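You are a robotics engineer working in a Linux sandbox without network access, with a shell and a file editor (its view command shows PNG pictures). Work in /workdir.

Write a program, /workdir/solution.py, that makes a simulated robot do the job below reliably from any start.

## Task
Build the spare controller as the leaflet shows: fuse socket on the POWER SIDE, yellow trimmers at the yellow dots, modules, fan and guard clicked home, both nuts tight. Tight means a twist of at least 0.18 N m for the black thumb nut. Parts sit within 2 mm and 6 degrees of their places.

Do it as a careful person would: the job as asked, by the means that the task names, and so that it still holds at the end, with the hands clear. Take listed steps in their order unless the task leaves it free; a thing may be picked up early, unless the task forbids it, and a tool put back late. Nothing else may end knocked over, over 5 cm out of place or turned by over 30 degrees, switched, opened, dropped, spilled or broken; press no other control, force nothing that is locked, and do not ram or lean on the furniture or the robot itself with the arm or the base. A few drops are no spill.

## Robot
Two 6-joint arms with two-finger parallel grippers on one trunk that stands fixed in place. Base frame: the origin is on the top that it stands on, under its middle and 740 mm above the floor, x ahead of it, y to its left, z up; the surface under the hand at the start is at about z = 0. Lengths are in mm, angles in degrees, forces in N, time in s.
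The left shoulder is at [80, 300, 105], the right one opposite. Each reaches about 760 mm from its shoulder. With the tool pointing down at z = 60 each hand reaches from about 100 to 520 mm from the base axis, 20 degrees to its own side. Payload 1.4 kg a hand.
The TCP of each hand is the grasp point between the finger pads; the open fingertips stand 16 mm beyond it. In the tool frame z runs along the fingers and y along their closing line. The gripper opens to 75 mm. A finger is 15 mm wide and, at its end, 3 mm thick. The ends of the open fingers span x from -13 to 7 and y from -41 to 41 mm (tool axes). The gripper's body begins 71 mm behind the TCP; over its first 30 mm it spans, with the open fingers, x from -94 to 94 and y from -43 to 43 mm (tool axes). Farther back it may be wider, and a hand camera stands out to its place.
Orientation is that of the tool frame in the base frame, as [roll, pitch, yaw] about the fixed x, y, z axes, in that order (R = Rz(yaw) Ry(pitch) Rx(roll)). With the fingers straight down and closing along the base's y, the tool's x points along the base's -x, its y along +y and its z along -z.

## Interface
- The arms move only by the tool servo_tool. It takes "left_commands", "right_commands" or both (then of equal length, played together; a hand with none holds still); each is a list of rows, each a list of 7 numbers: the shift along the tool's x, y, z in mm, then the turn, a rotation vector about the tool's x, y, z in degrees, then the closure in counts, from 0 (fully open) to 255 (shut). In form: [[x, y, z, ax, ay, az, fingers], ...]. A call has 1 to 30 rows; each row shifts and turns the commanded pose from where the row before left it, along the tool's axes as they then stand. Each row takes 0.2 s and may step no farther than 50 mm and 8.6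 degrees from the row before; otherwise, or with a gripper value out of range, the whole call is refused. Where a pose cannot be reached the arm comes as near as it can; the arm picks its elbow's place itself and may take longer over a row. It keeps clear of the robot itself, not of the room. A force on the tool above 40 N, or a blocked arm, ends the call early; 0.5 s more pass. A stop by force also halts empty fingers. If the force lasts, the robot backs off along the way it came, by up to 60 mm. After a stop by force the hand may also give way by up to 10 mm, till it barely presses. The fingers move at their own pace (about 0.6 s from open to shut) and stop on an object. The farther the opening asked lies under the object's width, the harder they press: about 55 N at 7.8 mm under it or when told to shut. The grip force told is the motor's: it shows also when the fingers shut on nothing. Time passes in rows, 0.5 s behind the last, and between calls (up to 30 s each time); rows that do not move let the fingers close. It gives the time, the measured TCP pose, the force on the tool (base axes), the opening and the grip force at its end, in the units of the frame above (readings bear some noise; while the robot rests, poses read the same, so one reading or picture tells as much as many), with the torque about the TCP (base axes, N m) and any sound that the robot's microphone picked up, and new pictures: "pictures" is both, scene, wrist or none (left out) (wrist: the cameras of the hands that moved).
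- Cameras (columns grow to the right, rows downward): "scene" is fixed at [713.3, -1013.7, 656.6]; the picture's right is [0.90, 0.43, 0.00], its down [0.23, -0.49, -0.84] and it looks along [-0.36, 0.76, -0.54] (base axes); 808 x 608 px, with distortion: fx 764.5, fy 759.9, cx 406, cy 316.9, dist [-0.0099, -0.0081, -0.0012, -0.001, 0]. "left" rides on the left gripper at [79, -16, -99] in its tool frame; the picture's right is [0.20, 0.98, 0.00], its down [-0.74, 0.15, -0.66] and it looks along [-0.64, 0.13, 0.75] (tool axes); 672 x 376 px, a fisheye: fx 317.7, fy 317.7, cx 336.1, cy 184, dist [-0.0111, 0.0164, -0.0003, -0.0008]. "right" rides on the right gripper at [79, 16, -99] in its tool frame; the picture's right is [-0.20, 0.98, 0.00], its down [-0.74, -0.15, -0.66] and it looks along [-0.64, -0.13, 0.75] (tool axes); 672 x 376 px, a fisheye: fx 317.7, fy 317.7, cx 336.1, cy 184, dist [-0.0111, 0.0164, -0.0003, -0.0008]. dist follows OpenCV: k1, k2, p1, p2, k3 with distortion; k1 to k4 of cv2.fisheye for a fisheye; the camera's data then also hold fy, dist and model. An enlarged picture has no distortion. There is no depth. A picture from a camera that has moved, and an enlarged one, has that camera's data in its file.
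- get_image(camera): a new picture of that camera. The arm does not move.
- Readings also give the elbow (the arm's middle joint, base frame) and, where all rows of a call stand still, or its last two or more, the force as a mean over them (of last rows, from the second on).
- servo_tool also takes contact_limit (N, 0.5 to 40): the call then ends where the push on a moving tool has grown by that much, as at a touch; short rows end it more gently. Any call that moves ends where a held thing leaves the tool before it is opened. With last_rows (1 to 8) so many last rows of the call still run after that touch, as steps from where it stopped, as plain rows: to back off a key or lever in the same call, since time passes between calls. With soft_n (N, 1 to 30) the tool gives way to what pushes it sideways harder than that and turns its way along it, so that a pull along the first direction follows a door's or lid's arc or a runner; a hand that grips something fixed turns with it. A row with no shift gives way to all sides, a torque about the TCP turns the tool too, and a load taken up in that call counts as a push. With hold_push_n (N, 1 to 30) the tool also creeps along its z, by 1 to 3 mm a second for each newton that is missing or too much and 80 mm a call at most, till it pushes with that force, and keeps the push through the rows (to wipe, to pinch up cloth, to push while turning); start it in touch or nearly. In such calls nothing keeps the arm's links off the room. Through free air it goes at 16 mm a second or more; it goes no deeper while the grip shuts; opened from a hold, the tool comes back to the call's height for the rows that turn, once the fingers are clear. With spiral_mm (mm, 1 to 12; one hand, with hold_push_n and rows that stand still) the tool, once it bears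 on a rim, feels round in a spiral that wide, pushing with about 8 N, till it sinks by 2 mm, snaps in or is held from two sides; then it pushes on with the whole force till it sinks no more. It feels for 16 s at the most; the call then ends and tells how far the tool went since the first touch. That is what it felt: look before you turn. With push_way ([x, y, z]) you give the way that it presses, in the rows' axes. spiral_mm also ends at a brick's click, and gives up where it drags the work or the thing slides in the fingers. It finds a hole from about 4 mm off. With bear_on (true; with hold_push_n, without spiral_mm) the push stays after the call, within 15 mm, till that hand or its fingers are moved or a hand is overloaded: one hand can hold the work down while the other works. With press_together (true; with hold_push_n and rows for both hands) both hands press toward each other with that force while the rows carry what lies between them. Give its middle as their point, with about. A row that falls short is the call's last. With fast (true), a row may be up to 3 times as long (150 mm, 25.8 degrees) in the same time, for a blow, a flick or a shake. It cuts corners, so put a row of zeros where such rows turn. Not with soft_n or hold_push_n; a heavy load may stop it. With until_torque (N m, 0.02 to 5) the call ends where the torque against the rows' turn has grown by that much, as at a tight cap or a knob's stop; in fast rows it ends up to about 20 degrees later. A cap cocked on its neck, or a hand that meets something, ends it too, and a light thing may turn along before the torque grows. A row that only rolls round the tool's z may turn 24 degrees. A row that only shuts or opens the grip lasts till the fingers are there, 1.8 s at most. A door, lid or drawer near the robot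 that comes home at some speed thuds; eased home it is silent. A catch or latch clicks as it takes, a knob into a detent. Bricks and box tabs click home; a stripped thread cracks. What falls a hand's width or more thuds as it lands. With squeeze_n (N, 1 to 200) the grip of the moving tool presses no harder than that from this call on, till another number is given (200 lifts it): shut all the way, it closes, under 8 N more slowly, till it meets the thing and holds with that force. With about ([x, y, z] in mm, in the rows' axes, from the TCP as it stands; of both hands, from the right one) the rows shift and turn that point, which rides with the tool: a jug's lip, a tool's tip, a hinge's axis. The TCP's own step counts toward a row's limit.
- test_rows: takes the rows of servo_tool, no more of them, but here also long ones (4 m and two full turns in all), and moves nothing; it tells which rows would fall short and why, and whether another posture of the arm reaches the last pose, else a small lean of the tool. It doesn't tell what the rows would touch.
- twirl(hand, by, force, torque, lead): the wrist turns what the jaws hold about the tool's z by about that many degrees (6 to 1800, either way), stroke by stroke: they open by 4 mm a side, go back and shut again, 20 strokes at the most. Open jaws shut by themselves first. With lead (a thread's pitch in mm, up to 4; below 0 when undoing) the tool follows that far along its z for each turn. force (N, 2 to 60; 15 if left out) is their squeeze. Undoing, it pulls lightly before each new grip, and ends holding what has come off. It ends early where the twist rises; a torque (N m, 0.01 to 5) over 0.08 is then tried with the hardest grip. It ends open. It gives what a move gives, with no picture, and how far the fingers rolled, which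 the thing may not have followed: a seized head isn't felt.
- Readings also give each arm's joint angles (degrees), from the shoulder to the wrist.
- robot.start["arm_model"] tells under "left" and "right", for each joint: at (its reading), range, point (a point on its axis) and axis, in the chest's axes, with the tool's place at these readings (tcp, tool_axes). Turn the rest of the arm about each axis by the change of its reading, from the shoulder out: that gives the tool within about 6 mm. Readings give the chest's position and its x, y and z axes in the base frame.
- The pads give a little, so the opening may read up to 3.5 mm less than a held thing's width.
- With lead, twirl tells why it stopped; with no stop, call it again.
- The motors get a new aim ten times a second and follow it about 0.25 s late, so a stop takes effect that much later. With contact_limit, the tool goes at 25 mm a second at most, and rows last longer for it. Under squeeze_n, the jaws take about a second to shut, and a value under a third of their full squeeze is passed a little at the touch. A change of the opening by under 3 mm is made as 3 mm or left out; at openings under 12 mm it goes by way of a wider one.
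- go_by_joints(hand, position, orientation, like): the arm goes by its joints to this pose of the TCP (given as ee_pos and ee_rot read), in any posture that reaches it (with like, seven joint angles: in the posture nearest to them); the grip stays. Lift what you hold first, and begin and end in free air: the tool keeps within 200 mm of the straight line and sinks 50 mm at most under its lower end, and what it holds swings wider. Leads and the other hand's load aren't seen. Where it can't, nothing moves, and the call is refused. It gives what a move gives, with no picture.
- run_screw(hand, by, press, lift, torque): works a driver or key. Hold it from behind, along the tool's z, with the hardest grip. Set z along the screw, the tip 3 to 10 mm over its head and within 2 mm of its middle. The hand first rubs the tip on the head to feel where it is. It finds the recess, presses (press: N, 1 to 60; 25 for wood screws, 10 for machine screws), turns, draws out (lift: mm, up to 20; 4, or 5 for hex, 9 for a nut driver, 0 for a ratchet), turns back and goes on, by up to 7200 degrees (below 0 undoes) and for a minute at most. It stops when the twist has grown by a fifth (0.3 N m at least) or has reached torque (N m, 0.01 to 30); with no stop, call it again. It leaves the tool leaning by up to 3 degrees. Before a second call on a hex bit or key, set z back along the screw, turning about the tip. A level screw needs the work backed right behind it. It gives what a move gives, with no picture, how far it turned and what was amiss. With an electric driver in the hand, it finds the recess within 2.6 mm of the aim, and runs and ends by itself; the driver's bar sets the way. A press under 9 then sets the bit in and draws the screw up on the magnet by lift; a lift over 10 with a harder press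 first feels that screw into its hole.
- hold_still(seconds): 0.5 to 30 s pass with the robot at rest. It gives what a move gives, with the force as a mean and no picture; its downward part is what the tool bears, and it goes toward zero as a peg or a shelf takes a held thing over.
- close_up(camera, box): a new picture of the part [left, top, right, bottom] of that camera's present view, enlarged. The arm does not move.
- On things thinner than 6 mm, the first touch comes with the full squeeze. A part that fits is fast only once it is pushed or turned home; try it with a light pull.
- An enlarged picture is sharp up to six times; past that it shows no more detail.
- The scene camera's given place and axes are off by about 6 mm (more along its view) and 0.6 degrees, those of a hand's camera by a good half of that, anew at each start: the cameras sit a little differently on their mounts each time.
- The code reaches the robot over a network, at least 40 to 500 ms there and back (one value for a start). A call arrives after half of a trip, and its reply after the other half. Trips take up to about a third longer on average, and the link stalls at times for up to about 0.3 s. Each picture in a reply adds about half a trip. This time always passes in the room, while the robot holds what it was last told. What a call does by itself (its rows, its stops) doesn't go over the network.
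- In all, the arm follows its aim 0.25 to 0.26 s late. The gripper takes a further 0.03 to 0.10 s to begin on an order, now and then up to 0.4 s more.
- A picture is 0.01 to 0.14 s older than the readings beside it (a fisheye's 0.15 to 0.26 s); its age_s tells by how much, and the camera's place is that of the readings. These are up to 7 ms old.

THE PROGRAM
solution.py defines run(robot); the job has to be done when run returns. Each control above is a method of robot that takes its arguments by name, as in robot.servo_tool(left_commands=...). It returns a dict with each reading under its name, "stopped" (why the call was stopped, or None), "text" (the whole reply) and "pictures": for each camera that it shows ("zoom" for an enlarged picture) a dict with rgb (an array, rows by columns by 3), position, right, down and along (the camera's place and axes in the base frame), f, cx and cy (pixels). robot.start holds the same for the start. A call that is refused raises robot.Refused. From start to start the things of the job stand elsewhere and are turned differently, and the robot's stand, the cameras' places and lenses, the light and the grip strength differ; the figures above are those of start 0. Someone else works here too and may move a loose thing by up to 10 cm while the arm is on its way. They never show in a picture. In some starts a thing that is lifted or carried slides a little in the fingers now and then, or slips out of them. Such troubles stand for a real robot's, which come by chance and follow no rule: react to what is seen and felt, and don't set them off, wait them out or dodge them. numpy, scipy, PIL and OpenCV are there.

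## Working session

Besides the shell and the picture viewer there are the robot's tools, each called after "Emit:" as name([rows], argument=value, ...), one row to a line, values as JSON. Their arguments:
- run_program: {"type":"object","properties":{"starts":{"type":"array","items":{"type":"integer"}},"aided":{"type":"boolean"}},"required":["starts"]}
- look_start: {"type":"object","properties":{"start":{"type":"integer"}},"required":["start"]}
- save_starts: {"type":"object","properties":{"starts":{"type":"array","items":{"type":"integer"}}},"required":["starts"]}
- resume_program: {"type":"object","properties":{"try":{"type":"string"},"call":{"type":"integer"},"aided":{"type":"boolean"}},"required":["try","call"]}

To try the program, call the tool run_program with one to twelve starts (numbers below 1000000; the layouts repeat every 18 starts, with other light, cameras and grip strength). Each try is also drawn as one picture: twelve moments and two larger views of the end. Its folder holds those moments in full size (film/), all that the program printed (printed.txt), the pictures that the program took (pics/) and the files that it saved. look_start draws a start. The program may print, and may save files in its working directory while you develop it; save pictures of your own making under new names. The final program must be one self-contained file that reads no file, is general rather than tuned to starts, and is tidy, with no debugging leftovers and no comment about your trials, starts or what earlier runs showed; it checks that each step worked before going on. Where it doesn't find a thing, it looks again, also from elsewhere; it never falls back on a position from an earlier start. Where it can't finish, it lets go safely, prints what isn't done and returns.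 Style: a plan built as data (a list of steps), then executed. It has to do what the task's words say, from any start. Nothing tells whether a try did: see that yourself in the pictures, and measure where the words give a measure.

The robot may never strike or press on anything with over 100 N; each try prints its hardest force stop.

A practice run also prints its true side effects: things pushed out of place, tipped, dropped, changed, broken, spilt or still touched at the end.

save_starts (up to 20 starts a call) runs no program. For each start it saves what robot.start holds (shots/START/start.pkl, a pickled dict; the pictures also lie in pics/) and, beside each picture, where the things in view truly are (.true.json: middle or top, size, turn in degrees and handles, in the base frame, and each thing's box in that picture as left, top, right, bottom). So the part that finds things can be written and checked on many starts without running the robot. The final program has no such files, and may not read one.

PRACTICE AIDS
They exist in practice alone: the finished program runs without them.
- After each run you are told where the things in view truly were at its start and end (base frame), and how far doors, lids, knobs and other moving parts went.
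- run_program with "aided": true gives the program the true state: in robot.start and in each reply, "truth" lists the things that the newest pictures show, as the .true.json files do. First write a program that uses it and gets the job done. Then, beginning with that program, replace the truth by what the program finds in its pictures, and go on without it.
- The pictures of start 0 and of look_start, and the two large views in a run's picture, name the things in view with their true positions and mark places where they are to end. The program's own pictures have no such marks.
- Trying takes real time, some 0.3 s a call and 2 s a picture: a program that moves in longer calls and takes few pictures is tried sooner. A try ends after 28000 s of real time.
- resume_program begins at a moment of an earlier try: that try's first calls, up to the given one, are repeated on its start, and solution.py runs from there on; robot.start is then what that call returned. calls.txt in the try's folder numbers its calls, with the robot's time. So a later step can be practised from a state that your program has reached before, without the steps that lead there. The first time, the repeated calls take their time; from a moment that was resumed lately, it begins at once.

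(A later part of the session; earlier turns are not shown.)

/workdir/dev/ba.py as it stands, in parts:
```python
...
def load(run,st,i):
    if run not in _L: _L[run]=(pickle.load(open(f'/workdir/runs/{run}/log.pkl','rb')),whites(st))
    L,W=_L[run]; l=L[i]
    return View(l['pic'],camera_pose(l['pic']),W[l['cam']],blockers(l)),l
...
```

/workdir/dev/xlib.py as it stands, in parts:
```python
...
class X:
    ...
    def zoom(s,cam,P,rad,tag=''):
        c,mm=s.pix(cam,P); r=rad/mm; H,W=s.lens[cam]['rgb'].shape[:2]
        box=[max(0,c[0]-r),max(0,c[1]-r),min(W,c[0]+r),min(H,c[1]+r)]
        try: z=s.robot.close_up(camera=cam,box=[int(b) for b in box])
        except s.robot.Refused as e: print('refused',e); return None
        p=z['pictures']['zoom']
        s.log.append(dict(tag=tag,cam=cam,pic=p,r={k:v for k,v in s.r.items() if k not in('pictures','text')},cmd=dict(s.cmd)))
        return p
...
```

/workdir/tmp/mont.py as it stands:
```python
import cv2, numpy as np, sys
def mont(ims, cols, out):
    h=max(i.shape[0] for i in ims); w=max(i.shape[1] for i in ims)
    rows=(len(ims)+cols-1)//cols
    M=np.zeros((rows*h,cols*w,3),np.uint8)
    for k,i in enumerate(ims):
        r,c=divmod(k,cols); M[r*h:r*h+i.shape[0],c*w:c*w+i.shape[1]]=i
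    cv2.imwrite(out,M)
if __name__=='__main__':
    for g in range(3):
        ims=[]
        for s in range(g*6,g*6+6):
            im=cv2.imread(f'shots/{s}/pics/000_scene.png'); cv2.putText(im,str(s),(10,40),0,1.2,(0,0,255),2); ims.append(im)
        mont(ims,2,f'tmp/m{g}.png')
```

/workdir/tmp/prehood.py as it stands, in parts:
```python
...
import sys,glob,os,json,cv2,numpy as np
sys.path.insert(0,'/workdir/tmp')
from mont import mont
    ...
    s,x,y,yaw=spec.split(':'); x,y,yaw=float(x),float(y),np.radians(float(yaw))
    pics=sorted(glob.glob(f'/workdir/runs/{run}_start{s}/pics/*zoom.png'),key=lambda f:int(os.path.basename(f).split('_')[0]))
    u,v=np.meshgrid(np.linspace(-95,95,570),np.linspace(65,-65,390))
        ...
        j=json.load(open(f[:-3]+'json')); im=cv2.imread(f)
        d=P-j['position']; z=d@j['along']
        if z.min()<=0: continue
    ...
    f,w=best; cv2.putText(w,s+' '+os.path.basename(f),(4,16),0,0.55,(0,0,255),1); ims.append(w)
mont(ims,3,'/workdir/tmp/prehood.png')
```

```bash
cd /workdir && cat > tmp/prehood2.py <<'EOF'
"""the pictures of the board with the most yellow trimmers in view, and the last one with the fuse in its socket"""
import sys,glob,os,json,cv2,numpy as np
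sys.path.insert(0,'/workdir/tmp')
from mont import mont
run=sys.argv[1]; ims=[]; ims2=[]
for spec in sys.argv[2:]:
    s,x,y,yaw=spec.split(':'); x,y,yaw=float(x),float(y),np.radians(float(yaw))
    pics=sorted(glob.glob(f'/workdir/runs/{run}_start{s}/pics/*zoom.png'),key=lambda f:int(os.path.basename(f).split('_')[0]))
    u,v=np.meshgrid(np.linspace(-95,95,475),np.linspace(65,-65,325))
    P=np.stack([x+u*np.cos(yaw)-v*np.sin(yaw),y+u*np.sin(yaw)+v*np.cos(yaw),np.full(u.shape,26.)],-1)
    cands=[]
    for f in pics:
        j=json.load(open(f[:-3]+'json'))
        d=P-j['position']; z=d@j['along']
        if z.min()<=0: continue
        im=cv2.imread(f)
        mx=(j['cx']+j['f']*(d@j['right'])/z).astype('f4'); my=(j['cy']+j['f']*(d@j['down'])/z).astype('f4')
        w=cv2.remap(im,mx,my,cv2.INTER_LINEAR); c=w.astype(int)
        pur=(c[...,0]>c[...,1]+20)&(c[...,2]>c[...,1]+10)
        cols=sum(pur[60:150,int(237+65*k-30):int(237+65*k+30)].sum()>25 for k in range(-2,3))
        red=((c[...,2]>2.2*c[...,1])&(c[...,2]>70))[215:275,90:155].sum()
        grn=((c[...,1]>c[...,2]+12)&(c[...,1]>c[...,0]+8))[215:275,90:155].sum()
        cands.append((cols,red,grn,f,w))
    five=[c for c in cands if c[0]==max(c[0] for c in cands)]
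    f,w=five[0][3:]; w=w.copy(); cv2.putText(w,s+' '+os.path.basename(f),(4,16),0,0.55,(0,0,255),1); ims.append(w)
    f,w=[c for c in cands if c[1]>150 and c[2]>100][-1][3:]; w=w.copy(); cv2.putText(w,s+' '+os.path.basename(f),(4,16),0,0.55,(0,0,255),1); ims2.append(w)
mont(ims,4,'/workdir/tmp/prehood.png'); mont(ims2,4,'/workdir/tmp/prehood2.png')
EOF
python tmp/prehood2.py 067 156:295:350:-90 157:385:-180:-45 163:385:-180:-45 166:295:450:-90 169:385:-180:-45 178:385:-180:-45 183:295:450:-90 186:295:550:-90 191:295:50:-90 203:295:50:-90
```

```text
(no output)
```

View /workdir/tmp/prehood.png

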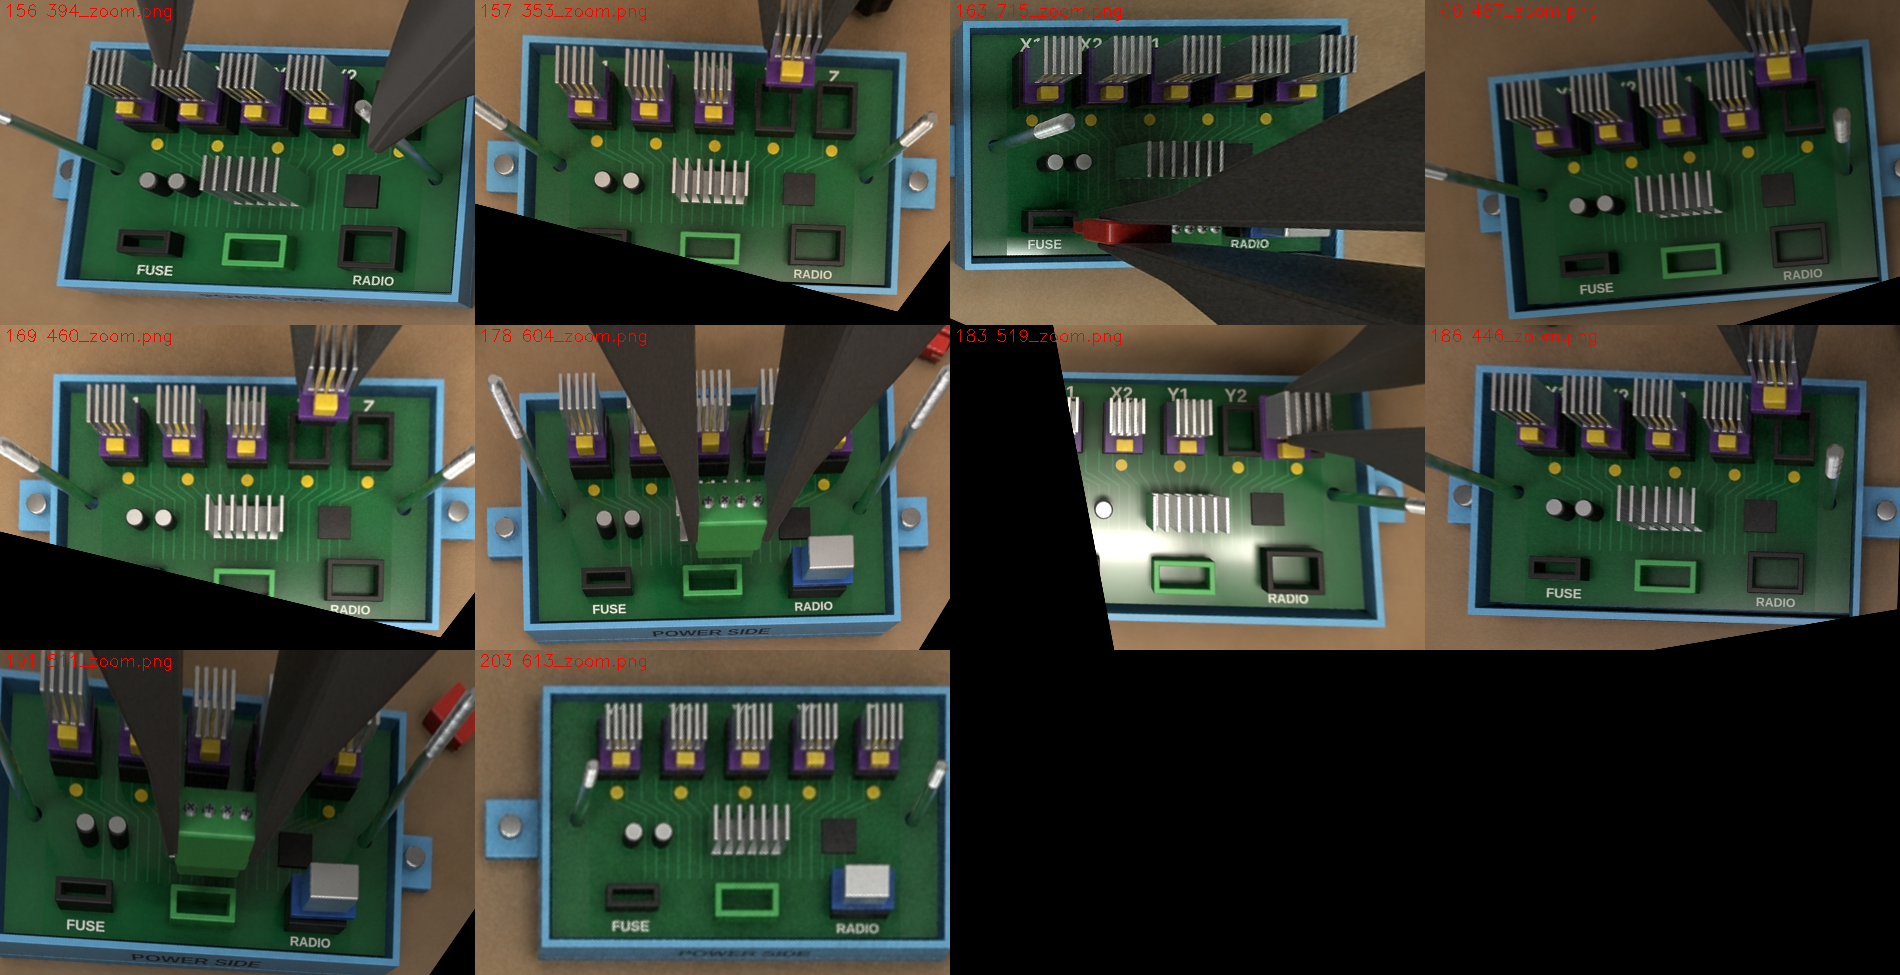

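View /workdir/tmp/prehood2.png

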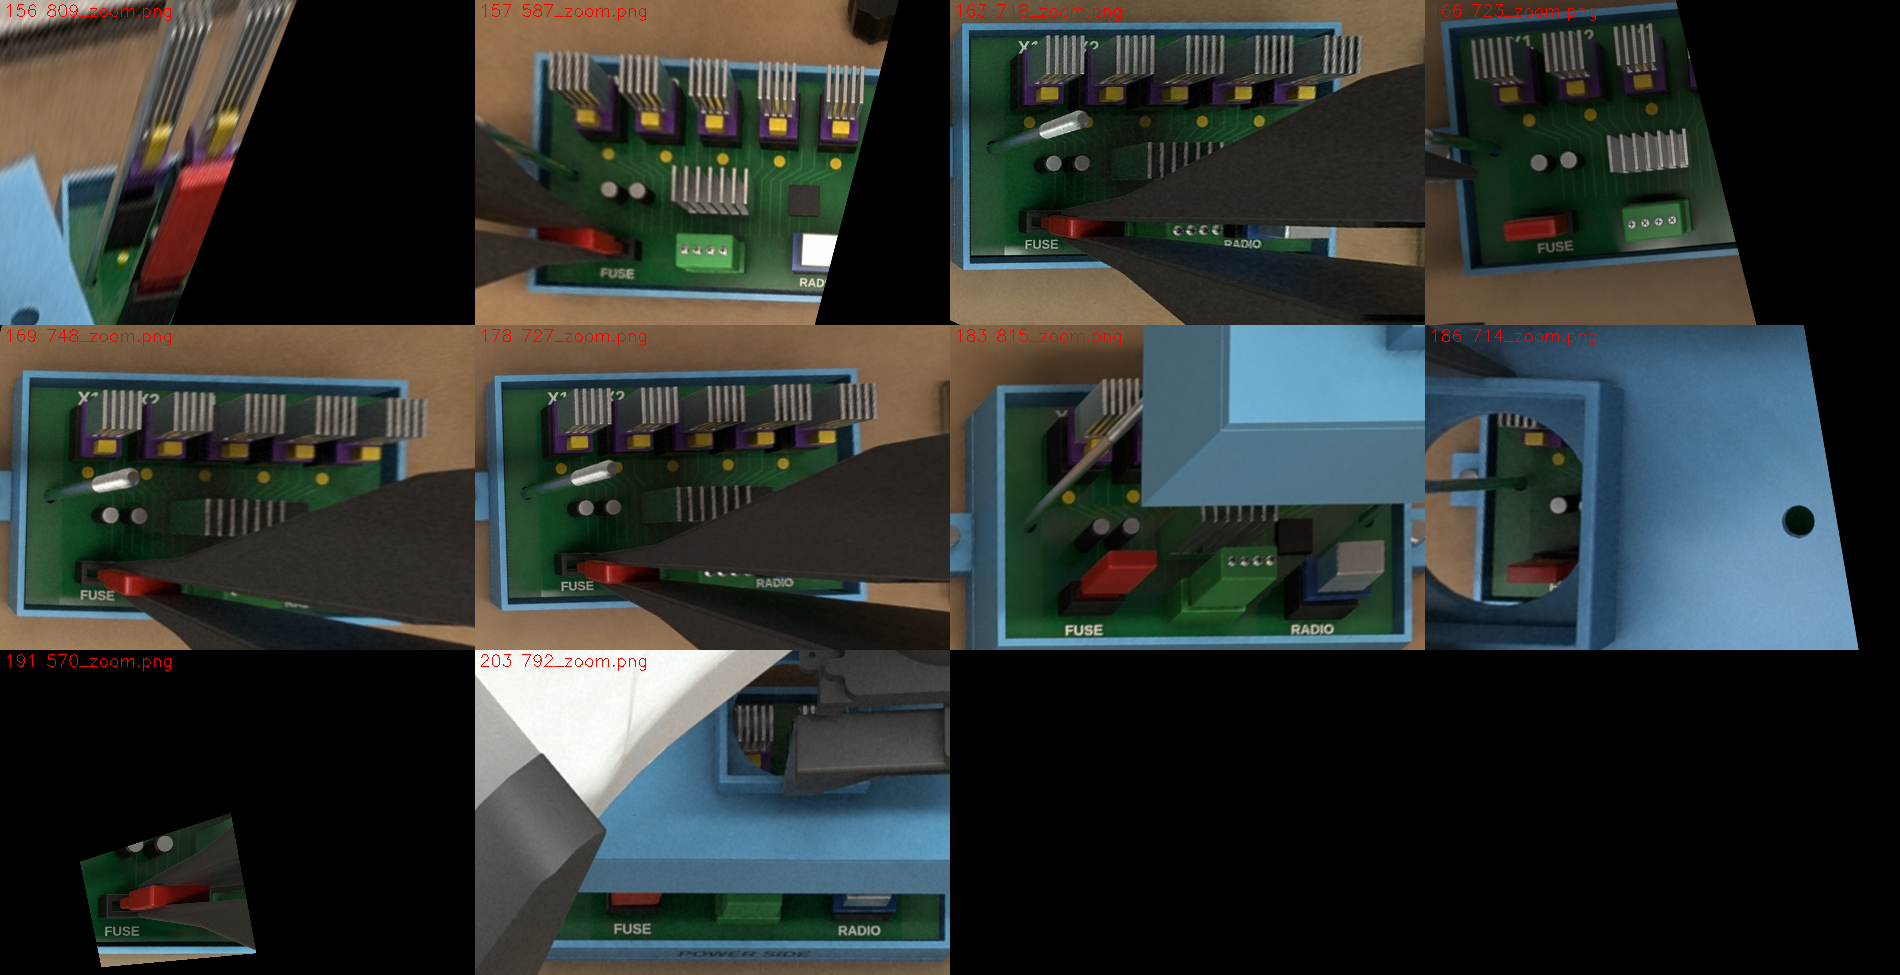

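```bash
cd /workdir && for s in 157 183; do echo == $s; awk '{ $1="";$2="";$3=""; print }' runs/067_start$s/calls.txt | sort | uniq -c | sort -rn | head; grep -n -i "stop\|force" runs/067_start$s/calls.txt | head; done; cmp solution.py runs/067_start157/solution.py && echo same; python -m pyflakes solution.py 2>&1 | head; grep -n "#" solution.py | grep -v "^[0-9]*:# ---" | cut -c1-170 | head -150
```

```text
== 157
    708    servo_tool
    216    close_up
    165    go_by_joints
      1    get_image
== 183
    698    servo_tool
    233    close_up
    182    go_by_joints
      1    get_image
same
python3.13: No module named pyflakes
90:# Each paint's hue and its spread, and the ranges of its saturation and of its brightness over the bench's.
110:CAMERA_HOUSING = 25     # what is nearer to an eye than this is part of its camera, and hides nothing
300:# The room that the leaflet's stand and the wall behind it take up.
312:    final: bool = True      # whether the hand's camera sees enough to fit the part when it is held so
320:    key: str                # the paint by which it is spotted
321:    symmetry: int = 1       # how often it looks the same in a full turn
324:    lying: tuple = ()       # how else than upright it may be laid down
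325:    fallen: tuple = ()      # how else it may come to rest
326:    propped: tuple = ()     # how it may lean on other things
327:    lean: int = 0           # how far from upright it may be let go, and still stand
328:    floor: float = None     # the height at which other things may lie in it or on it
399:SHADES = np.float32(64)     # to each of a camera's levels, in the pictures that views keep
421:    glare = np.clip(1.6 * light - 0.15, 0, 0.55) * (pale > 0.24)       # which pales the vivid paints
565:        self.arms, self.blockers = [], []       # the shapes and poses of the arms, and of all that hides things
822:# Joints: turn, shoulder, elbow, wrist pitch, wrist side, roll; the axis of each and the link before it.
826:# The left arm's ranges. Turned farther inward it would meet the pole; stretched farther, it sways.
834:# Sections of a finger: z, then its span in x and, from the opening outward, in y.
837:# Balls that fill the left hand: middle and radius.
913:        self.held, self.hold = None, None       # the thing in the hand, and its pose in the tool frame
1121:    error: float = 4.0      # how far off its pose may be
1173:        self.phantoms = []      # what was sighted from afar, and was not there at a close look
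1274:            if kind.name == "nut":      # its two ends look much alike: it stands upright unless it clearly does not
1360:GAP, TIGHT_GAP, WIDE_GAP = 4.0, 1.6, 7.0    # between an open finger and the part: as a rule, at least, and at best
1361:# Ways to take a part, the cheapest first: cost, skew of the fingers, their slide off its middle, and gap.
1387:    clean: bool             # whether the fingers meet the part nowhere but on the pinch
1484:    approach: np.ndarray    # the tool's pose in the part's frame before the fingers shut
1544:        self.values = (values if direct else firsts) + extras      # the cost from each arm and grip on
1622:        if up[2] < -0.7 and not self.kind.lying:    # from its head it gets to its feet only by way of its flank
1726:        costs += np.maximum(-12 - joints[:, 1], 0) / 6      # the room behind the elbow is not charted
1740:LOOKOUT = (-15, 71, 83, -16, 86)    # the left arm's joints past the first, for its camera to look down from high up
1931:        if kind.fallen and fit.edges < 0.74:        # it may lie in another way than was thought
1954:TOUCH_DEPTH = 13        # so far past a surface the soft arm is sent to press on it with a few newtons
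1977:        if thing.kind.shape.radius < 20:    # so small a thing's size tells its distance poorly; its level helps
2004:        if arm.opening > width + 2 and arm.leeway(higher) > 0:      # the fingers caught on a wider ledge below
2092:STUD_SHOULDER = 51.6        # from this height down, the studs fill the holes of board and hood
2094:FLEX = 0.22                 # how far the pressing fingertips stray outward for each mm that the arm gives
2104:    host: str               # what it goes on
2105:    seat: tuple             # its place in the host's frame
2106:    fasten: str             # how it goes home: it rests, clicks or screws
2107:    mouth: float            # how far above its place it first meets what guides it
2108:    headroom: float         # how far above its place it clears everything
2109:    tilt: float = 6         # how far the hand may lean
2110:    pecks: int = 1          # how often it is tried round its aim before the hand feels for the mouth
2111:    watched: bool = False   # whether it hides its host from the hand's camera
2112:    pushes: tuple = ((18, 0), (24, 0))      # force and sway of each push in the grip, till it clicks
2237:                lean = 15 if step.fasten == "click" and miss[2] < 2.8 else 6    # pressing rights a plug that is in
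2334:        self.troubles = 0       # how often the present step has gone wrong
2335:        self.drags = 0          # how many drags there have been since the last pick
2336:        self.journey = None     # the route and the pick of the part that was taken last
2337:        self.offered = None     # the arm and the part, from when that is let go on its seat until it is fast
```

```bash
cd /workdir && sed -n 1,60p solution.py; cat src/e_arm.py
```

```text
"""Builds the spare controller as its leaflet shows.

Every part is found by fitting a model of it to the pictures. A planner chains grasps and
stopovers until a part can be set on its seat from above. Lengths are in mm, angles in degrees.
"""
import itertools
import re
from contextlib import suppress
from copy import copy
from dataclasses import dataclass, replace
from functools import cache, cached_property

import cv2
import numpy as np
from scipy.optimize import least_squares
from scipy.spatial.transform import Rotation

# ---------------------------------------------------------------- poses

UP = np.array([0.0, 0.0, 1.0])
inv = np.linalg.inv
norm = np.linalg.norm


def pose(shift=(0, 0, 0), turn=(0, 0, 0)):
    """A 4 x 4 pose from a shift and a rotation vector."""
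    matrix = np.eye(4)
    matrix[:3, :3] = cv2.Rodrigues(np.radians(np.asarray(turn, float)))[0]
    matrix[:3, 3] = shift
    return matrix


def spin(x=0, y=0, z=0):
    return pose(turn=(x, y, z))


def moved(frame, shift):
    """The same pose, shifted along the outer axes."""
    return pose(shift) @ frame


def placed(frame, point):
    """The same attitude at another point."""
    return moved(frame, np.asarray(point) - frame[:3, 3])


def turn_of(frame):
    return np.degrees(Rotation.from_matrix(frame[:3, :3]).as_rotvec())


def heading(vector):
    return np.degrees(np.arctan2(vector[1], vector[0]))


def upright(frame):
    """The level pose with the same place and heading."""
    return pose(frame[:3, 3], (0, 0, heading(frame[:3, 0])))


def angle_between(a, b):


# ---------------------------------------------------------------- arms

# Joints: turn, shoulder, elbow, wrist pitch, wrist side, roll; the axis of each and the link before it.
AXES = (2, 1, 1, 1, 0, 2)
LINKS = ((0, 0, 0), (20, 0, 105), (0, 0, 264), (-60, 0, 245), (0, 0, 74), (0, 0, 0))
TOOL = pose((44, 0, 166.3))
# The left arm's ranges. Turned farther inward it would meet the pole; stretched farther, it sways.
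LOWEST, HIGHEST = np.array([-91, -86, 36, -86, -86, -117.0]), np.array([140, 116, 172, 87, 86, 117.0])
ENDS = np.array([180, 180, 180, 87, 87, 118])
SAG = np.array([0, 0.15, 0.08, 0, 0, 0])
FRICTION = np.array([0.17, 0.65, 0.38, 0.22, 0.27, 0.25])
FULL_OPENING = 75.0
FOLDED, PARKED = np.array([0, -20, 60, 85, 0, 0.0]), np.array([135, 0, 55, 85, 0, 0.0])
FINGER_TIP = np.array([0.55, 0, 16])
# Sections of a finger: z, then its span in x and, from the opening outward, in y.
FINGER = ((16, -4.7, 5.8, 0.06, 2.8), (-11, -31.8, 6.1, 0.6, 7.4), (-26, -50, 6.6, 1.6, 13.2),
          (-46, -93, 7.2, 2.9, 23), (-66, -93, 8, 3, 31))
# Balls that fill the left hand: middle and radius.
HAND_BALLS = np.array([(10, 34, 0, 0), (10, -34, 0, 0), (-13, 25, -65, 26), (-13, -25, -65, 26), (-80, 26, -70, 23),
                       (-80, -26, -70, 23), (-33, 0, -106, 45), (70, -17, -119, 20)])


def turning(axis, angles):
    """A stack of turns about one of the three axes."""
    frames = np.tile(np.eye(4), np.shape(angles) + (1, 1))
    i, j = (axis + 1) % 3, (axis + 2) % 3
    frames[..., i, i] = frames[..., j, j] = np.cos(np.radians(angles))
    frames[..., j, i] = np.sin(np.radians(angles))
    frames[..., i, j] = -frames[..., j, i]
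    return frames


def fingers(opening):
    solids = []
    for side in both(1):
        rings = [box((x0, x1), sorted((side * (opening / 2 + y0), side * (opening / 2 + y1))), (z, z), "black").top
                 for z, x0, x1, y0, y1 in FINGER]
        solids += [Solid(foot, top, "black") for top, foot in zip(rings, rings[1:])]
    return solids


def hand_body(side):
    """Plate, motor and camera, in the tool frame."""
    camera = box(span(11.5), span(15, -16 * side), span(11.5), "other")
    return [box((-94, 8), span(43), (-85, -58), "other"), box((-92, -72), span(15), (-102, -80), "other"),
            rod(-44, 0, 33, (-200, -80), "other", 8), box((-15, 85), span(12, -8 * side), (-118, -103), "other"),
            shifted(pose((89, 0, -101), (0, 45, 0)), camera)]


ARM_LINKS = [Shape(solids) for solids in (
    [rod(0, 0, 48, (0, 140), "other", 8)], [box(span(40), span(42), (-40, 300), "other")],
    [box((-92, 40), span(44), (-40, 70), "other"), box((-92, -28), span(34), (0, 280), "other")],
    [box((-48, 40), span(44), (-40, 110), "other")], [box(span(42), span(38), (-36, 60), "other")])]
STAND = Shape([
    rod(0, 0, 54, (0, 45), "other"), rod(0, 0, 42, (0, 140), "other", 8),
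    shifted(pose((0, 0, 90), (0, -18, 0)), rod(0, 0, 28, (0, 480), "other", 8)),
    rod(-143, 0, 26, (530, 645), "other", 8), rod(-140, 0, 62, (640, 720), "other", 8),
    *[box(span(37, 60), span(101, y), (0, 3), "other") for y in both(300)]])


class Trouble(Exception):
    """An action did not go as planned."""


class Link:
    """Passes calls on to the robot, and notes whether it hears a part click home."""

    def __init__(self, robot):
        self.robot, self.start, self.clicked = robot, robot.start, False

    def __getattr__(self, control):
        def call(**arguments):
            try:
                reply = getattr(self.robot, control)(**arguments)
            except self.robot.Refused as refusal:
                raise Trouble(f"{control} was refused: {refusal}") from refusal
            self.clicked |= bool(re.search("heard:.*(snap|click)", reply["text"]))
            return reply
        return call


class Arm:
    """One arm. Its joints and poses are the true ones, as far as its trim is known."""

    def __init__(self, robot, name):
        self.robot, self.name, self.side = robot, name, 1 if name == "left" else -1
        self.foot = np.array([60.0, 300.0 * self.side, 0.0])
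        self.reply, self.lens = robot.start, robot.start["pictures"][name]
        self.trim = np.zeros(6)
        self.mount = self.given_mount = inv(self.read_pose) @ camera_pose(self.lens)
        self.grey = grey_tone(self.lens["rgb"])
        self.parked = PARKED * (self.side, 1, 1, 1, 1, 1)
        self.command, self.closure, self.calibrated = None, 0, False
        self.held, self.hold = None, None       # the thing in the hand, and its pose in the tool frame

    def frames(self, joints):
        """The frames of the six links and the tool, for joints or a stack of them."""
        frames = [pose(self.foot)]
        for axis, link, angles in zip(AXES, LINKS, np.moveaxis(joints, -1, 0)):
            frames.append(frames[-1] @ pose(link) @ turning(axis, angles))
        return frames[1:] + [frames[-1] @ TOOL]

    def tool_at(self, joints):
        return self.frames(joints)[-1]

    def solve(self, tools):
        """The joints for a tool pose or a stack of them; not numbers where the arm is too short."""
        wrist = (tools @ inv(TOOL))[..., :3, 3] - self.foot - 105 * UP
        turn = np.degrees(np.arctan2(wrist[..., 1], wrist[..., 0]))
        tools = turning(2, -turn) @ tools
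        side = -np.degrees(np.arcsin(np.clip(tools[..., 1, 2], -1, 1)))
        pitch = np.arctan2(tools[..., 0, 2], tools[..., 2, 2]) % (2 * np.pi)
        out = norm(wrist[..., :2], axis=-1) - 20 - 74 * np.sin(pitch)
        up = wrist[..., 2] - 74 * np.cos(pitch)
        upper, fore = 264, np.hypot(60, 245)
        cosine = (out ** 2 + up ** 2 - upper ** 2 - fore ** 2) / (2 * upper * fore)
        bend = np.arccos(np.where(abs(cosine) < 0.985, cosine, np.nan))
        shoulder = np.degrees(np.arctan2(out, up) - np.arctan2(fore * np.sin(bend), upper + fore * cosine))
        elbow, pitch = np.degrees(bend + np.arctan2(60, 245)), np.degrees(pitch)
        rolled = turning(0, -side) @ turning(1, -pitch) @ tools
        roll = np.degrees(np.arctan2(rolled[..., 1, 0], rolled[..., 0, 0]))
        return np.stack([turn, shoulder, elbow, pitch - shoulder - elbow, side, roll], -1)

    def elbowroom(self, joints):
        """For a stack of joints: how far the hand keeps from both arms' feet, and from its own upper arm and axis."""
        frames = self.frames(joints)
        middles = HAND_BALLS[:, :3] * (1, self.side, 1)
        own, other = (norm(np.maximum(abs(carry(frames[-1], middles) - foot) - (42, 116, 76), 0), axis=2)
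                      for foot in (self.foot, self.foot * (1, -1, 1)))
        upper = norm(np.minimum(carry(inv(frames[1]) @ frames[-1], middles) - (14.5, 0, 0), (1e3, 1e3, 0)), axis=2)
        return np.minimum((np.min([own, other - 12, upper - 35], 0) - HAND_BALLS[:, 3]).min(1) - 4,
                          (inv(frames[0]) @ frames[4])[:, 0, 3] - 50)

    def leeway(self, joints):
        """How far the nearest joint is from its end, or the hand from the arm itself; below 0 if out of reach."""
        stack = np.atleast_2d(joints - self.trim)
        mirrored = stack * (self.side, 1, 1, 1, 1, 1)
        leeway = np.nan_to_num(np.minimum(mirrored - LOWEST, HIGHEST - mirrored).min(1), nan=-99)
        cramped = (leeway > 0) & ((stack[:, 2] > 95) | (mirrored[:, 0] < -65))
        if cramped.any():
            leeway[cramped] = np.minimum(leeway[cramped], self.elbowroom(stack[cramped]) / 2)
        return leeway.reshape(joints.shape[:-1])

    def bodies(self, joints):
        """The shapes that make up the arm, with their poses."""
        frames = self.frames(joints)
        return [*zip(ARM_LINKS, frames), (Shape(hand_body(self.side) + fingers(self.opening)), frames[-1])]

    def above(self, tool, height):
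        """Joints so far above a tool pose."""
        return self.rise(self.solve(tool), height)[-1]

    def rise(self, joints, height):
        """Joints on a way up from these: straight up where the arm can, else by the shoulder or the elbow."""
        path, steps = [joints], int(np.ceil(height / 8))
        for _ in range(steps):
            last, frames = path[-1], self.frames(path[-1])
            options = [self.solve(moved(frames[-1], height / steps * UP))]
            for joint in (1, 2):
                lever = carry(inv(frames[0]), frames[-1][:3, 3])[0] - carry(inv(frames[0]), frames[joint][:3, 3])[0]
                options.append(last - np.eye(6)[joint] * np.degrees(height / steps / max(lever, 70)))
            least = min(1, self.leeway(last)) - 1e-6
            able = (each for each in options if self.leeway(each) > least and abs(each - last).max() < 7)
            path.append(next(able, last))
        return path

    def read(self, name):
        return self.reply[f"{self.name}_{name}"]

    @property
    def read_pose(self):
        frame = pose(self.read("ee_pos"))
        frame[:3, :3] = Rotation.from_euler("xyz", self.read("ee_rot"), degrees=True).as_matrix()
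        return frame

    @property
    def read_joints(self):
        return self.solve(self.read_pose)

    @property
    def joints(self):
        return self.read_joints + self.trim

    @property
    def tool(self):
        return self.tool_at(self.joints)

    @property
    def opening(self):
        return self.read("gripper_width")

    def rolled(self, tool):
        """How far the hand has turned on from a tool pose, about its z."""
        roll = self.joints[5] - self.solve(tool)[5]
        return roll + heading((inv(tool @ spin(z=roll)) @ self.tool)[:3, 0])

    def relax(self):
        """Sets the command to where the arm is, which ends any push."""
        self.command = self.read_joints
        with suppress(Trouble):
            self.reply = self.robot.go_by_joints(hand=self.name, position=self.read("ee_pos"),
                                                 orientation=self.read("ee_rot"), like=self.read("joint angles"))

    def send(self, steps, **options):
        rows = [[*map(float, step), self.closure] for step in steps]
        self.reply = self.robot.servo_tool(**{f"{self.name}_commands": rows}, **options)
        ended = bool(self.reply["stopped"]) or "out of reach" in self.reply["text"]
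        if ended or "hold_push_n" in options:
            self.command = None
        return not ended

    def lead(self, command, way):
        """What to add to a command, so that joints that go this way overcome their friction."""
        lag = np.clip(command - self.read_joints + SAG, -1.3 * FRICTION, 1.3 * FRICTION)
        moving = np.sign(way) * np.maximum(np.sign(way) * lag, 0.85 * FRICTION)
        share = np.clip(abs(way) / 0.08 - 0.5, 0, 1)
        return share * moving + (1 - share) * lag - SAG

    def follow(self, path, stride=45.0, **options):
        """Goes through these joints by rows no longer than the stride; False if the call ended early."""
        if not np.isfinite(path).all():
            raise Trouble(f"the {self.name} arm is too short")
        if self.command is None:
            self.relax()
        path = [self.read_joints] + [joints - self.trim for joints in path]
        commands = [joints + self.lead(self.command, joints - last) for last, joints in zip(path, path[1:])]
        rows = []
        for command in np.clip(commands, -ENDS, ENDS):
            for count in itertools.count(1):
                tools = self.tool_at(np.linspace(self.command, command, count + 1))
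                steps = np.array([np.r_[step[:3, 3], turn_of(step)] for step in inv(tools[:-1]) @ tools[1:]])
                if norm(steps[:, :3], axis=1).max() <= stride and norm(steps[:, 3:], axis=1).max() <= 8.4:
                    break
            rows += list(steps)
            self.command = command
        return all(self.send(rows[first:first + 30], **options) for first in range(0, len(rows), 30))

    def settle(self, joints, within=0.5, tries=3):
        """Creeps up on these joints until the tool is within so many mm of where they put it."""
        for _ in range(tries):
            miss = offset(self.tool, self.tool_at(joints))
            if norm(miss[:3]) < within and norm(miss[3:]) < within:
                return
            if not self.follow([joints], stride=max(norm(miss[:3]) / 2, 3)):
                raise Trouble("the hand met something")

    @property
    def outward(self):
        """The level way from the foot to the hand, along which the soft arm strays as it bears down."""
        way = (self.tool[:3, 3] - self.foot) * (1, 1, 0)
        return way / norm(way)

    def bear_down(self, force, sway=0, **options):
        """Pushes down; with a sway, round a loop of that radius toward the foot, which frees a wedged plug."""
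        loop = sway * turning(2, np.linspace(0, 360, 17 if sway else 9))[:, :3, :3] @ self.outward
        shifts = np.diff(loop, axis=0) @ self.tool[:3, :3]
        self.send(np.c_[shifts, 0 * shifts], hold_push_n=force, push_way=(-UP @ self.tool[:3, :3]).tolist(), **options)

    def open_to(self, opening, now=True):
        self.closure = int(np.clip(round(255 * (1 - opening / FULL_OPENING)), 0, 255))
        if now:
            self.send([np.zeros(6)])

    def view(self, point, radius):
        """An enlarged picture from the hand's camera of what lies within a radius of a point."""
        seen = carry(inv(self.tool @ self.mount), point)
        angle = np.arctan2(norm(seen[:2]), seen[2])
        bent = angle * np.polyval([*self.lens["dist"][::-1], 1], angle ** 2)
        middle = (self.lens["cx"], self.lens["cy"]) + self.lens["f"] * bent * seen[:2] / (norm(seen[:2]) + 1e-9)
        size = np.array(self.lens["rgb"].shape[1::-1])
        half = np.clip(self.lens["f"] * np.arctan(radius / norm(seen)), 45, (250, size[1] / 2)).astype(int)
        middle = np.clip(middle, half, size - half).astype(int)
        frame = np.r_[middle - half, middle + half].tolist()
        picture = self.robot.close_up(camera=self.name, box=frame)["pictures"]["zoom"]
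        camera = self.tool @ self.mount @ inv(self.read_pose @ self.given_mount) @ camera_pose(picture)
        return View(picture, camera, exposed(picture["rgb"], self.grey))

    def find_mount(self):
        """Corrects the place of the hand's camera by where it sees the fingertips."""
        view, tool = self.view(self.tool[:3, 3], 60), self.tool
        view.size[1] = min(view.size[1], view.project(carry(tool, [(6, 45, -30), (6, -45, -30)]))[:, 1].min())
        shape = Shape(fingers(self.opening))
        starts = [tool @ pose(shift) for shift in np.r_[np.zeros((1, 3)), 4 * np.eye(3), -4 * np.eye(3)]]
        first = max((view.refine(shape, start, (4, 0.3), 5, 300) for start in starts), key=lambda fit: fit.score)
        fit = view.refine(shape, placed(tool, first.pose[:3, 3]), (2.5, 0.3), 1.5)
        DEV("mount", view, [(shape, fit)], offset(np.eye(4), inv(tool) @ fit.pose))
        if fit.score > 0.4:
            self.mount = inv(fit.pose) @ tool @ self.mount
        return fit.score > 0.4
```

```bash
cd /workdir && grep -n "\.follow(\|\.send(\|bear_down(" solution.py | cut -c1-170; cat src/k_handle.py | grep -v DEV
```

```text
1055:        return all(self.send(rows[first:first + 30], **options) for first in range(0, len(rows), 30))
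1063:            if not self.follow([joints], stride=max(norm(miss[:3]) / 2, 3)):
1072:    def bear_down(self, force, sway=0, **options):
1076:        self.send(np.c_[shifts, 0 * shifts], hold_push_n=force, push_way=(-UP @ self.tool[:3, :3]).tolist(), **options)
1081:            self.send([np.zeros(6)])
1668:        if not arm.follow(path, **options):
2067:            free = arm.follow([arm.solve(target)], stride=3, contact_limit=6)
2182:            arm.bear_down(8, spiral_mm=4)
2216:                    arm.bear_down(force, sway)
2261:            if not arm.send([np.r_[-(0.6 * stray + 2.5 * (UP + FLEX * arm.outward)) @ arm.tool[:3, :3], 0, 0, 0]]):
2297:        arm.follow(path, until_torque=0.6 * NUT_TORQUE)
2418:            arm.send([np.zeros(6)])


# ---------------------------------------------------------------- handling

TOUCH_DEPTH = 13        # so far past a surface the soft arm is sent to press on it with a few newtons


class Handler(Looker):
    """Picks parts up and sets them down."""

    def lift(self, arm, height):
        """Raises the hand; if what it grips does not come along, it lets go of that."""
        path = arm.rise(arm.joints, height)
        start, end = arm.tool_at(np.array(path)[[0, -1]])[:, 2, 3]
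        self.go(arm, path[1:], stride=10)
        if arm.held and end - arm.tool[2, 3] > max(0.6 * (end - start), 12):
            name = arm.held.kind.name
            self.let_go(arm)
            raise Trouble(f"the {name} does not come up")

    def reach_for(self, arm, thing, approach, opening):
        """Hovers over a thing; gives the joints that approach it as it is seen from there, or None."""
        if not arm.calibrated:
            self.calibrate(arm)
        arm.open_to(opening, now=False)
        self.travel(arm, arm.above(thing.pose @ approach, HOVER))
        seen = self.sight(arm, thing, 20, (10, 10, 6, 2, 2, 4))
        if thing.kind.shape.radius < 20:    # so small a thing's size tells its distance poorly; its level helps
            ray = seen[:3, 3] - (arm.tool @ arm.mount)[:3, 3]
            seen = moved(seen, 0.22 * ray / ray[2] * (thing.middle - carry(seen, thing.kind.shape.middle))[2])
        joints = arm.solve(seen @ approach)
        if arm.leeway(joints) < 0 or norm((seen - thing.pose)[:2, 3]) > 14 or thing.kind.apart(seen, thing.pose) > 15:
            self.bench.put(thing, seen)
            return None
        return joints

    def close_on(self, arm, joints, opening, height):
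        """Comes down from a height to these joints with the fingers so far open, and shuts them."""
        arm.open_to(opening, now=False)
        path = arm.rise(joints, height)
        self.go(arm, path[:1:-1], stride=12)
        arm.settle(path[2], 0.8)
        self.go(arm, path[1::-1], stride=5)
        arm.settle(joints, 1.0, 1)
        arm.open_to(0)

    def pick(self, thing, pick):
        """Takes a thing up; False if it turns out to lie too far from where it was thought to."""
        arm, width = pick.room.arm, pick.grip.width
        joints = self.reach_for(arm, thing, pick.approach, width + 2 * pick.gap + 6)
        if joints is None:
            return False
        self.close_on(arm, joints, width + 2 * pick.gap, HOVER)
        higher = arm.solve(moved(arm.tool, 2.5 * (arm.tool @ inv(pick.grip.pose))[:3, 2]))
        if arm.opening > width + 2 and arm.leeway(higher) > 0:      # the fingers caught on a wider ledge below
            opening = arm.opening + 6
            arm.open_to(opening)
            self.close_on(arm, higher, opening, 16)
        if not -4.5 < arm.opening - width < 2:
            raise Trouble(f"the fingers missed the {thing.kind.name}")
        miss = offset(np.eye(4), inv(arm.tool) @ arm.tool_at(joints)) * (1, 0, 1, 0, 1, 0)
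        arm.held, arm.hold = thing, pose(miss[:3], miss[3:]) @ inv(pick.grip.pose)
        self.lift(arm, HOVER)
        self.sense_hold(arm)
        return True

    def touch(self, arm, tool, depth=TOUCH_DEPTH):
        """Sets the shut fingers lightly on what lies under them at this pose."""
        arm.open_to(0)
        path = arm.rise(arm.solve(tool), HOVER)
        self.go(arm, path[:1:-1], stride=10)
        self.go(arm, [path[1], path[0], arm.solve(moved(tool, -depth * UP))], stride=3)

    def drag(self, thing, drag):
        """Draws a thing along the bench with a fingertip."""
        arm = drag.arm
        joints = self.reach_for(arm, thing, drag.approach, 40)
        if joints is not None:
            tool = arm.tool_at(joints)
            self.touch(arm, tool)
            shifts = np.linspace(0, drag.shift, 9)[1:] - TOUCH_DEPTH * UP
            self.go(arm, [arm.solve(moved(tool, shift)) for shift in shifts], stride=6)
            thing.pose = moved(thing.pose, drag.shift)
            self.lift(arm, HOVER)

    def sense_hold(self, arm):
        """Measures how the part sits between the fingers."""
        thing, shape, tool = arm.held, arm.held.kind.shape, arm.tool
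        if arm.opening < 2:
            raise Trouble(f"the {thing.kind.name} has slipped out")
        middle = carry(arm.hold, shape.middle)
        view = self.picture(arm, carry(tool, middle), shape.radius + 8)
        view.blockers = view.arms
        across = np.cross((0, 1, 0), middle - arm.mount[:3, 3])

        def slipped(slide, pivot):
            return tool @ pose(middle + slide * across / norm(across), (0, pivot, 0)) @ pose(-middle) @ arm.hold

        def hunt(slip, slides, pivots, turn=0):
            starts = [slipped(slide, turn + pivot) for slide, pivot in itertools.product(slides, pivots)]
            return view.hunt(shape, slipped(0, turn), (2 * slip, 0.7, 2 * slip, 1.5, 3.5 * slip, 2.5), starts, tool)

        fit = hunt(1, (-1.5, 1.5, -3, 3), (0,))
        if fit.edges < 0.7:
            fit = hunt(2.5, range(-9, 10, 3), range(-24, 25, 8))
        if fit.edges < 0.7 and thing.kind.lying:
            other = max((hunt(2.5, (-6, 0, 6), (-12, 12), turn) for turn in range(45, 360, 45)),
                        key=lambda each: each.merit)
            fit = other if other.merit > max(fit.merit + 0.08, 0.6) else fit
        if not fit.likely:
            raise Trouble(f"the {thing.kind.name} has slipped")
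        arm.hold = inv(tool) @ fit.pose

    def touch_down(self, arm, tool):
        """Lowers the hand to a pose, and on till it or its load rests on something."""
        for depth in (8, 16, 24):
            target = moved(tool, -depth * UP)
            free = arm.follow([arm.solve(target)], stride=3, contact_limit=6)
            if not free or arm.tool[2, 3] - target[2, 3] > 5:
                break

    def let_go(self, arm):
        thing, width = arm.held, arm.opening
        arm.relax()
        thing.pose, arm.held = arm.tool @ arm.hold, None
        arm.open_to(max(width + 2 * GAP + 1, 13))
        self.lift(arm, HOVER)

    def set_down(self, arm, frame):
        thing = arm.held
        self.travel(arm, arm.above(frame @ inv(arm.hold), 22))
        with suppress(Trouble):
            self.sense_hold(arm)
        tool = frame @ inv(arm.hold)
        self.touch_down(arm, tool if arm.leeway(arm.solve(tool)) > 0 else moved(arm.tool, -22 * UP))
        self.let_go(arm)
        self.bench.put(thing, thing.pose)
        thing.error = 4.0
```

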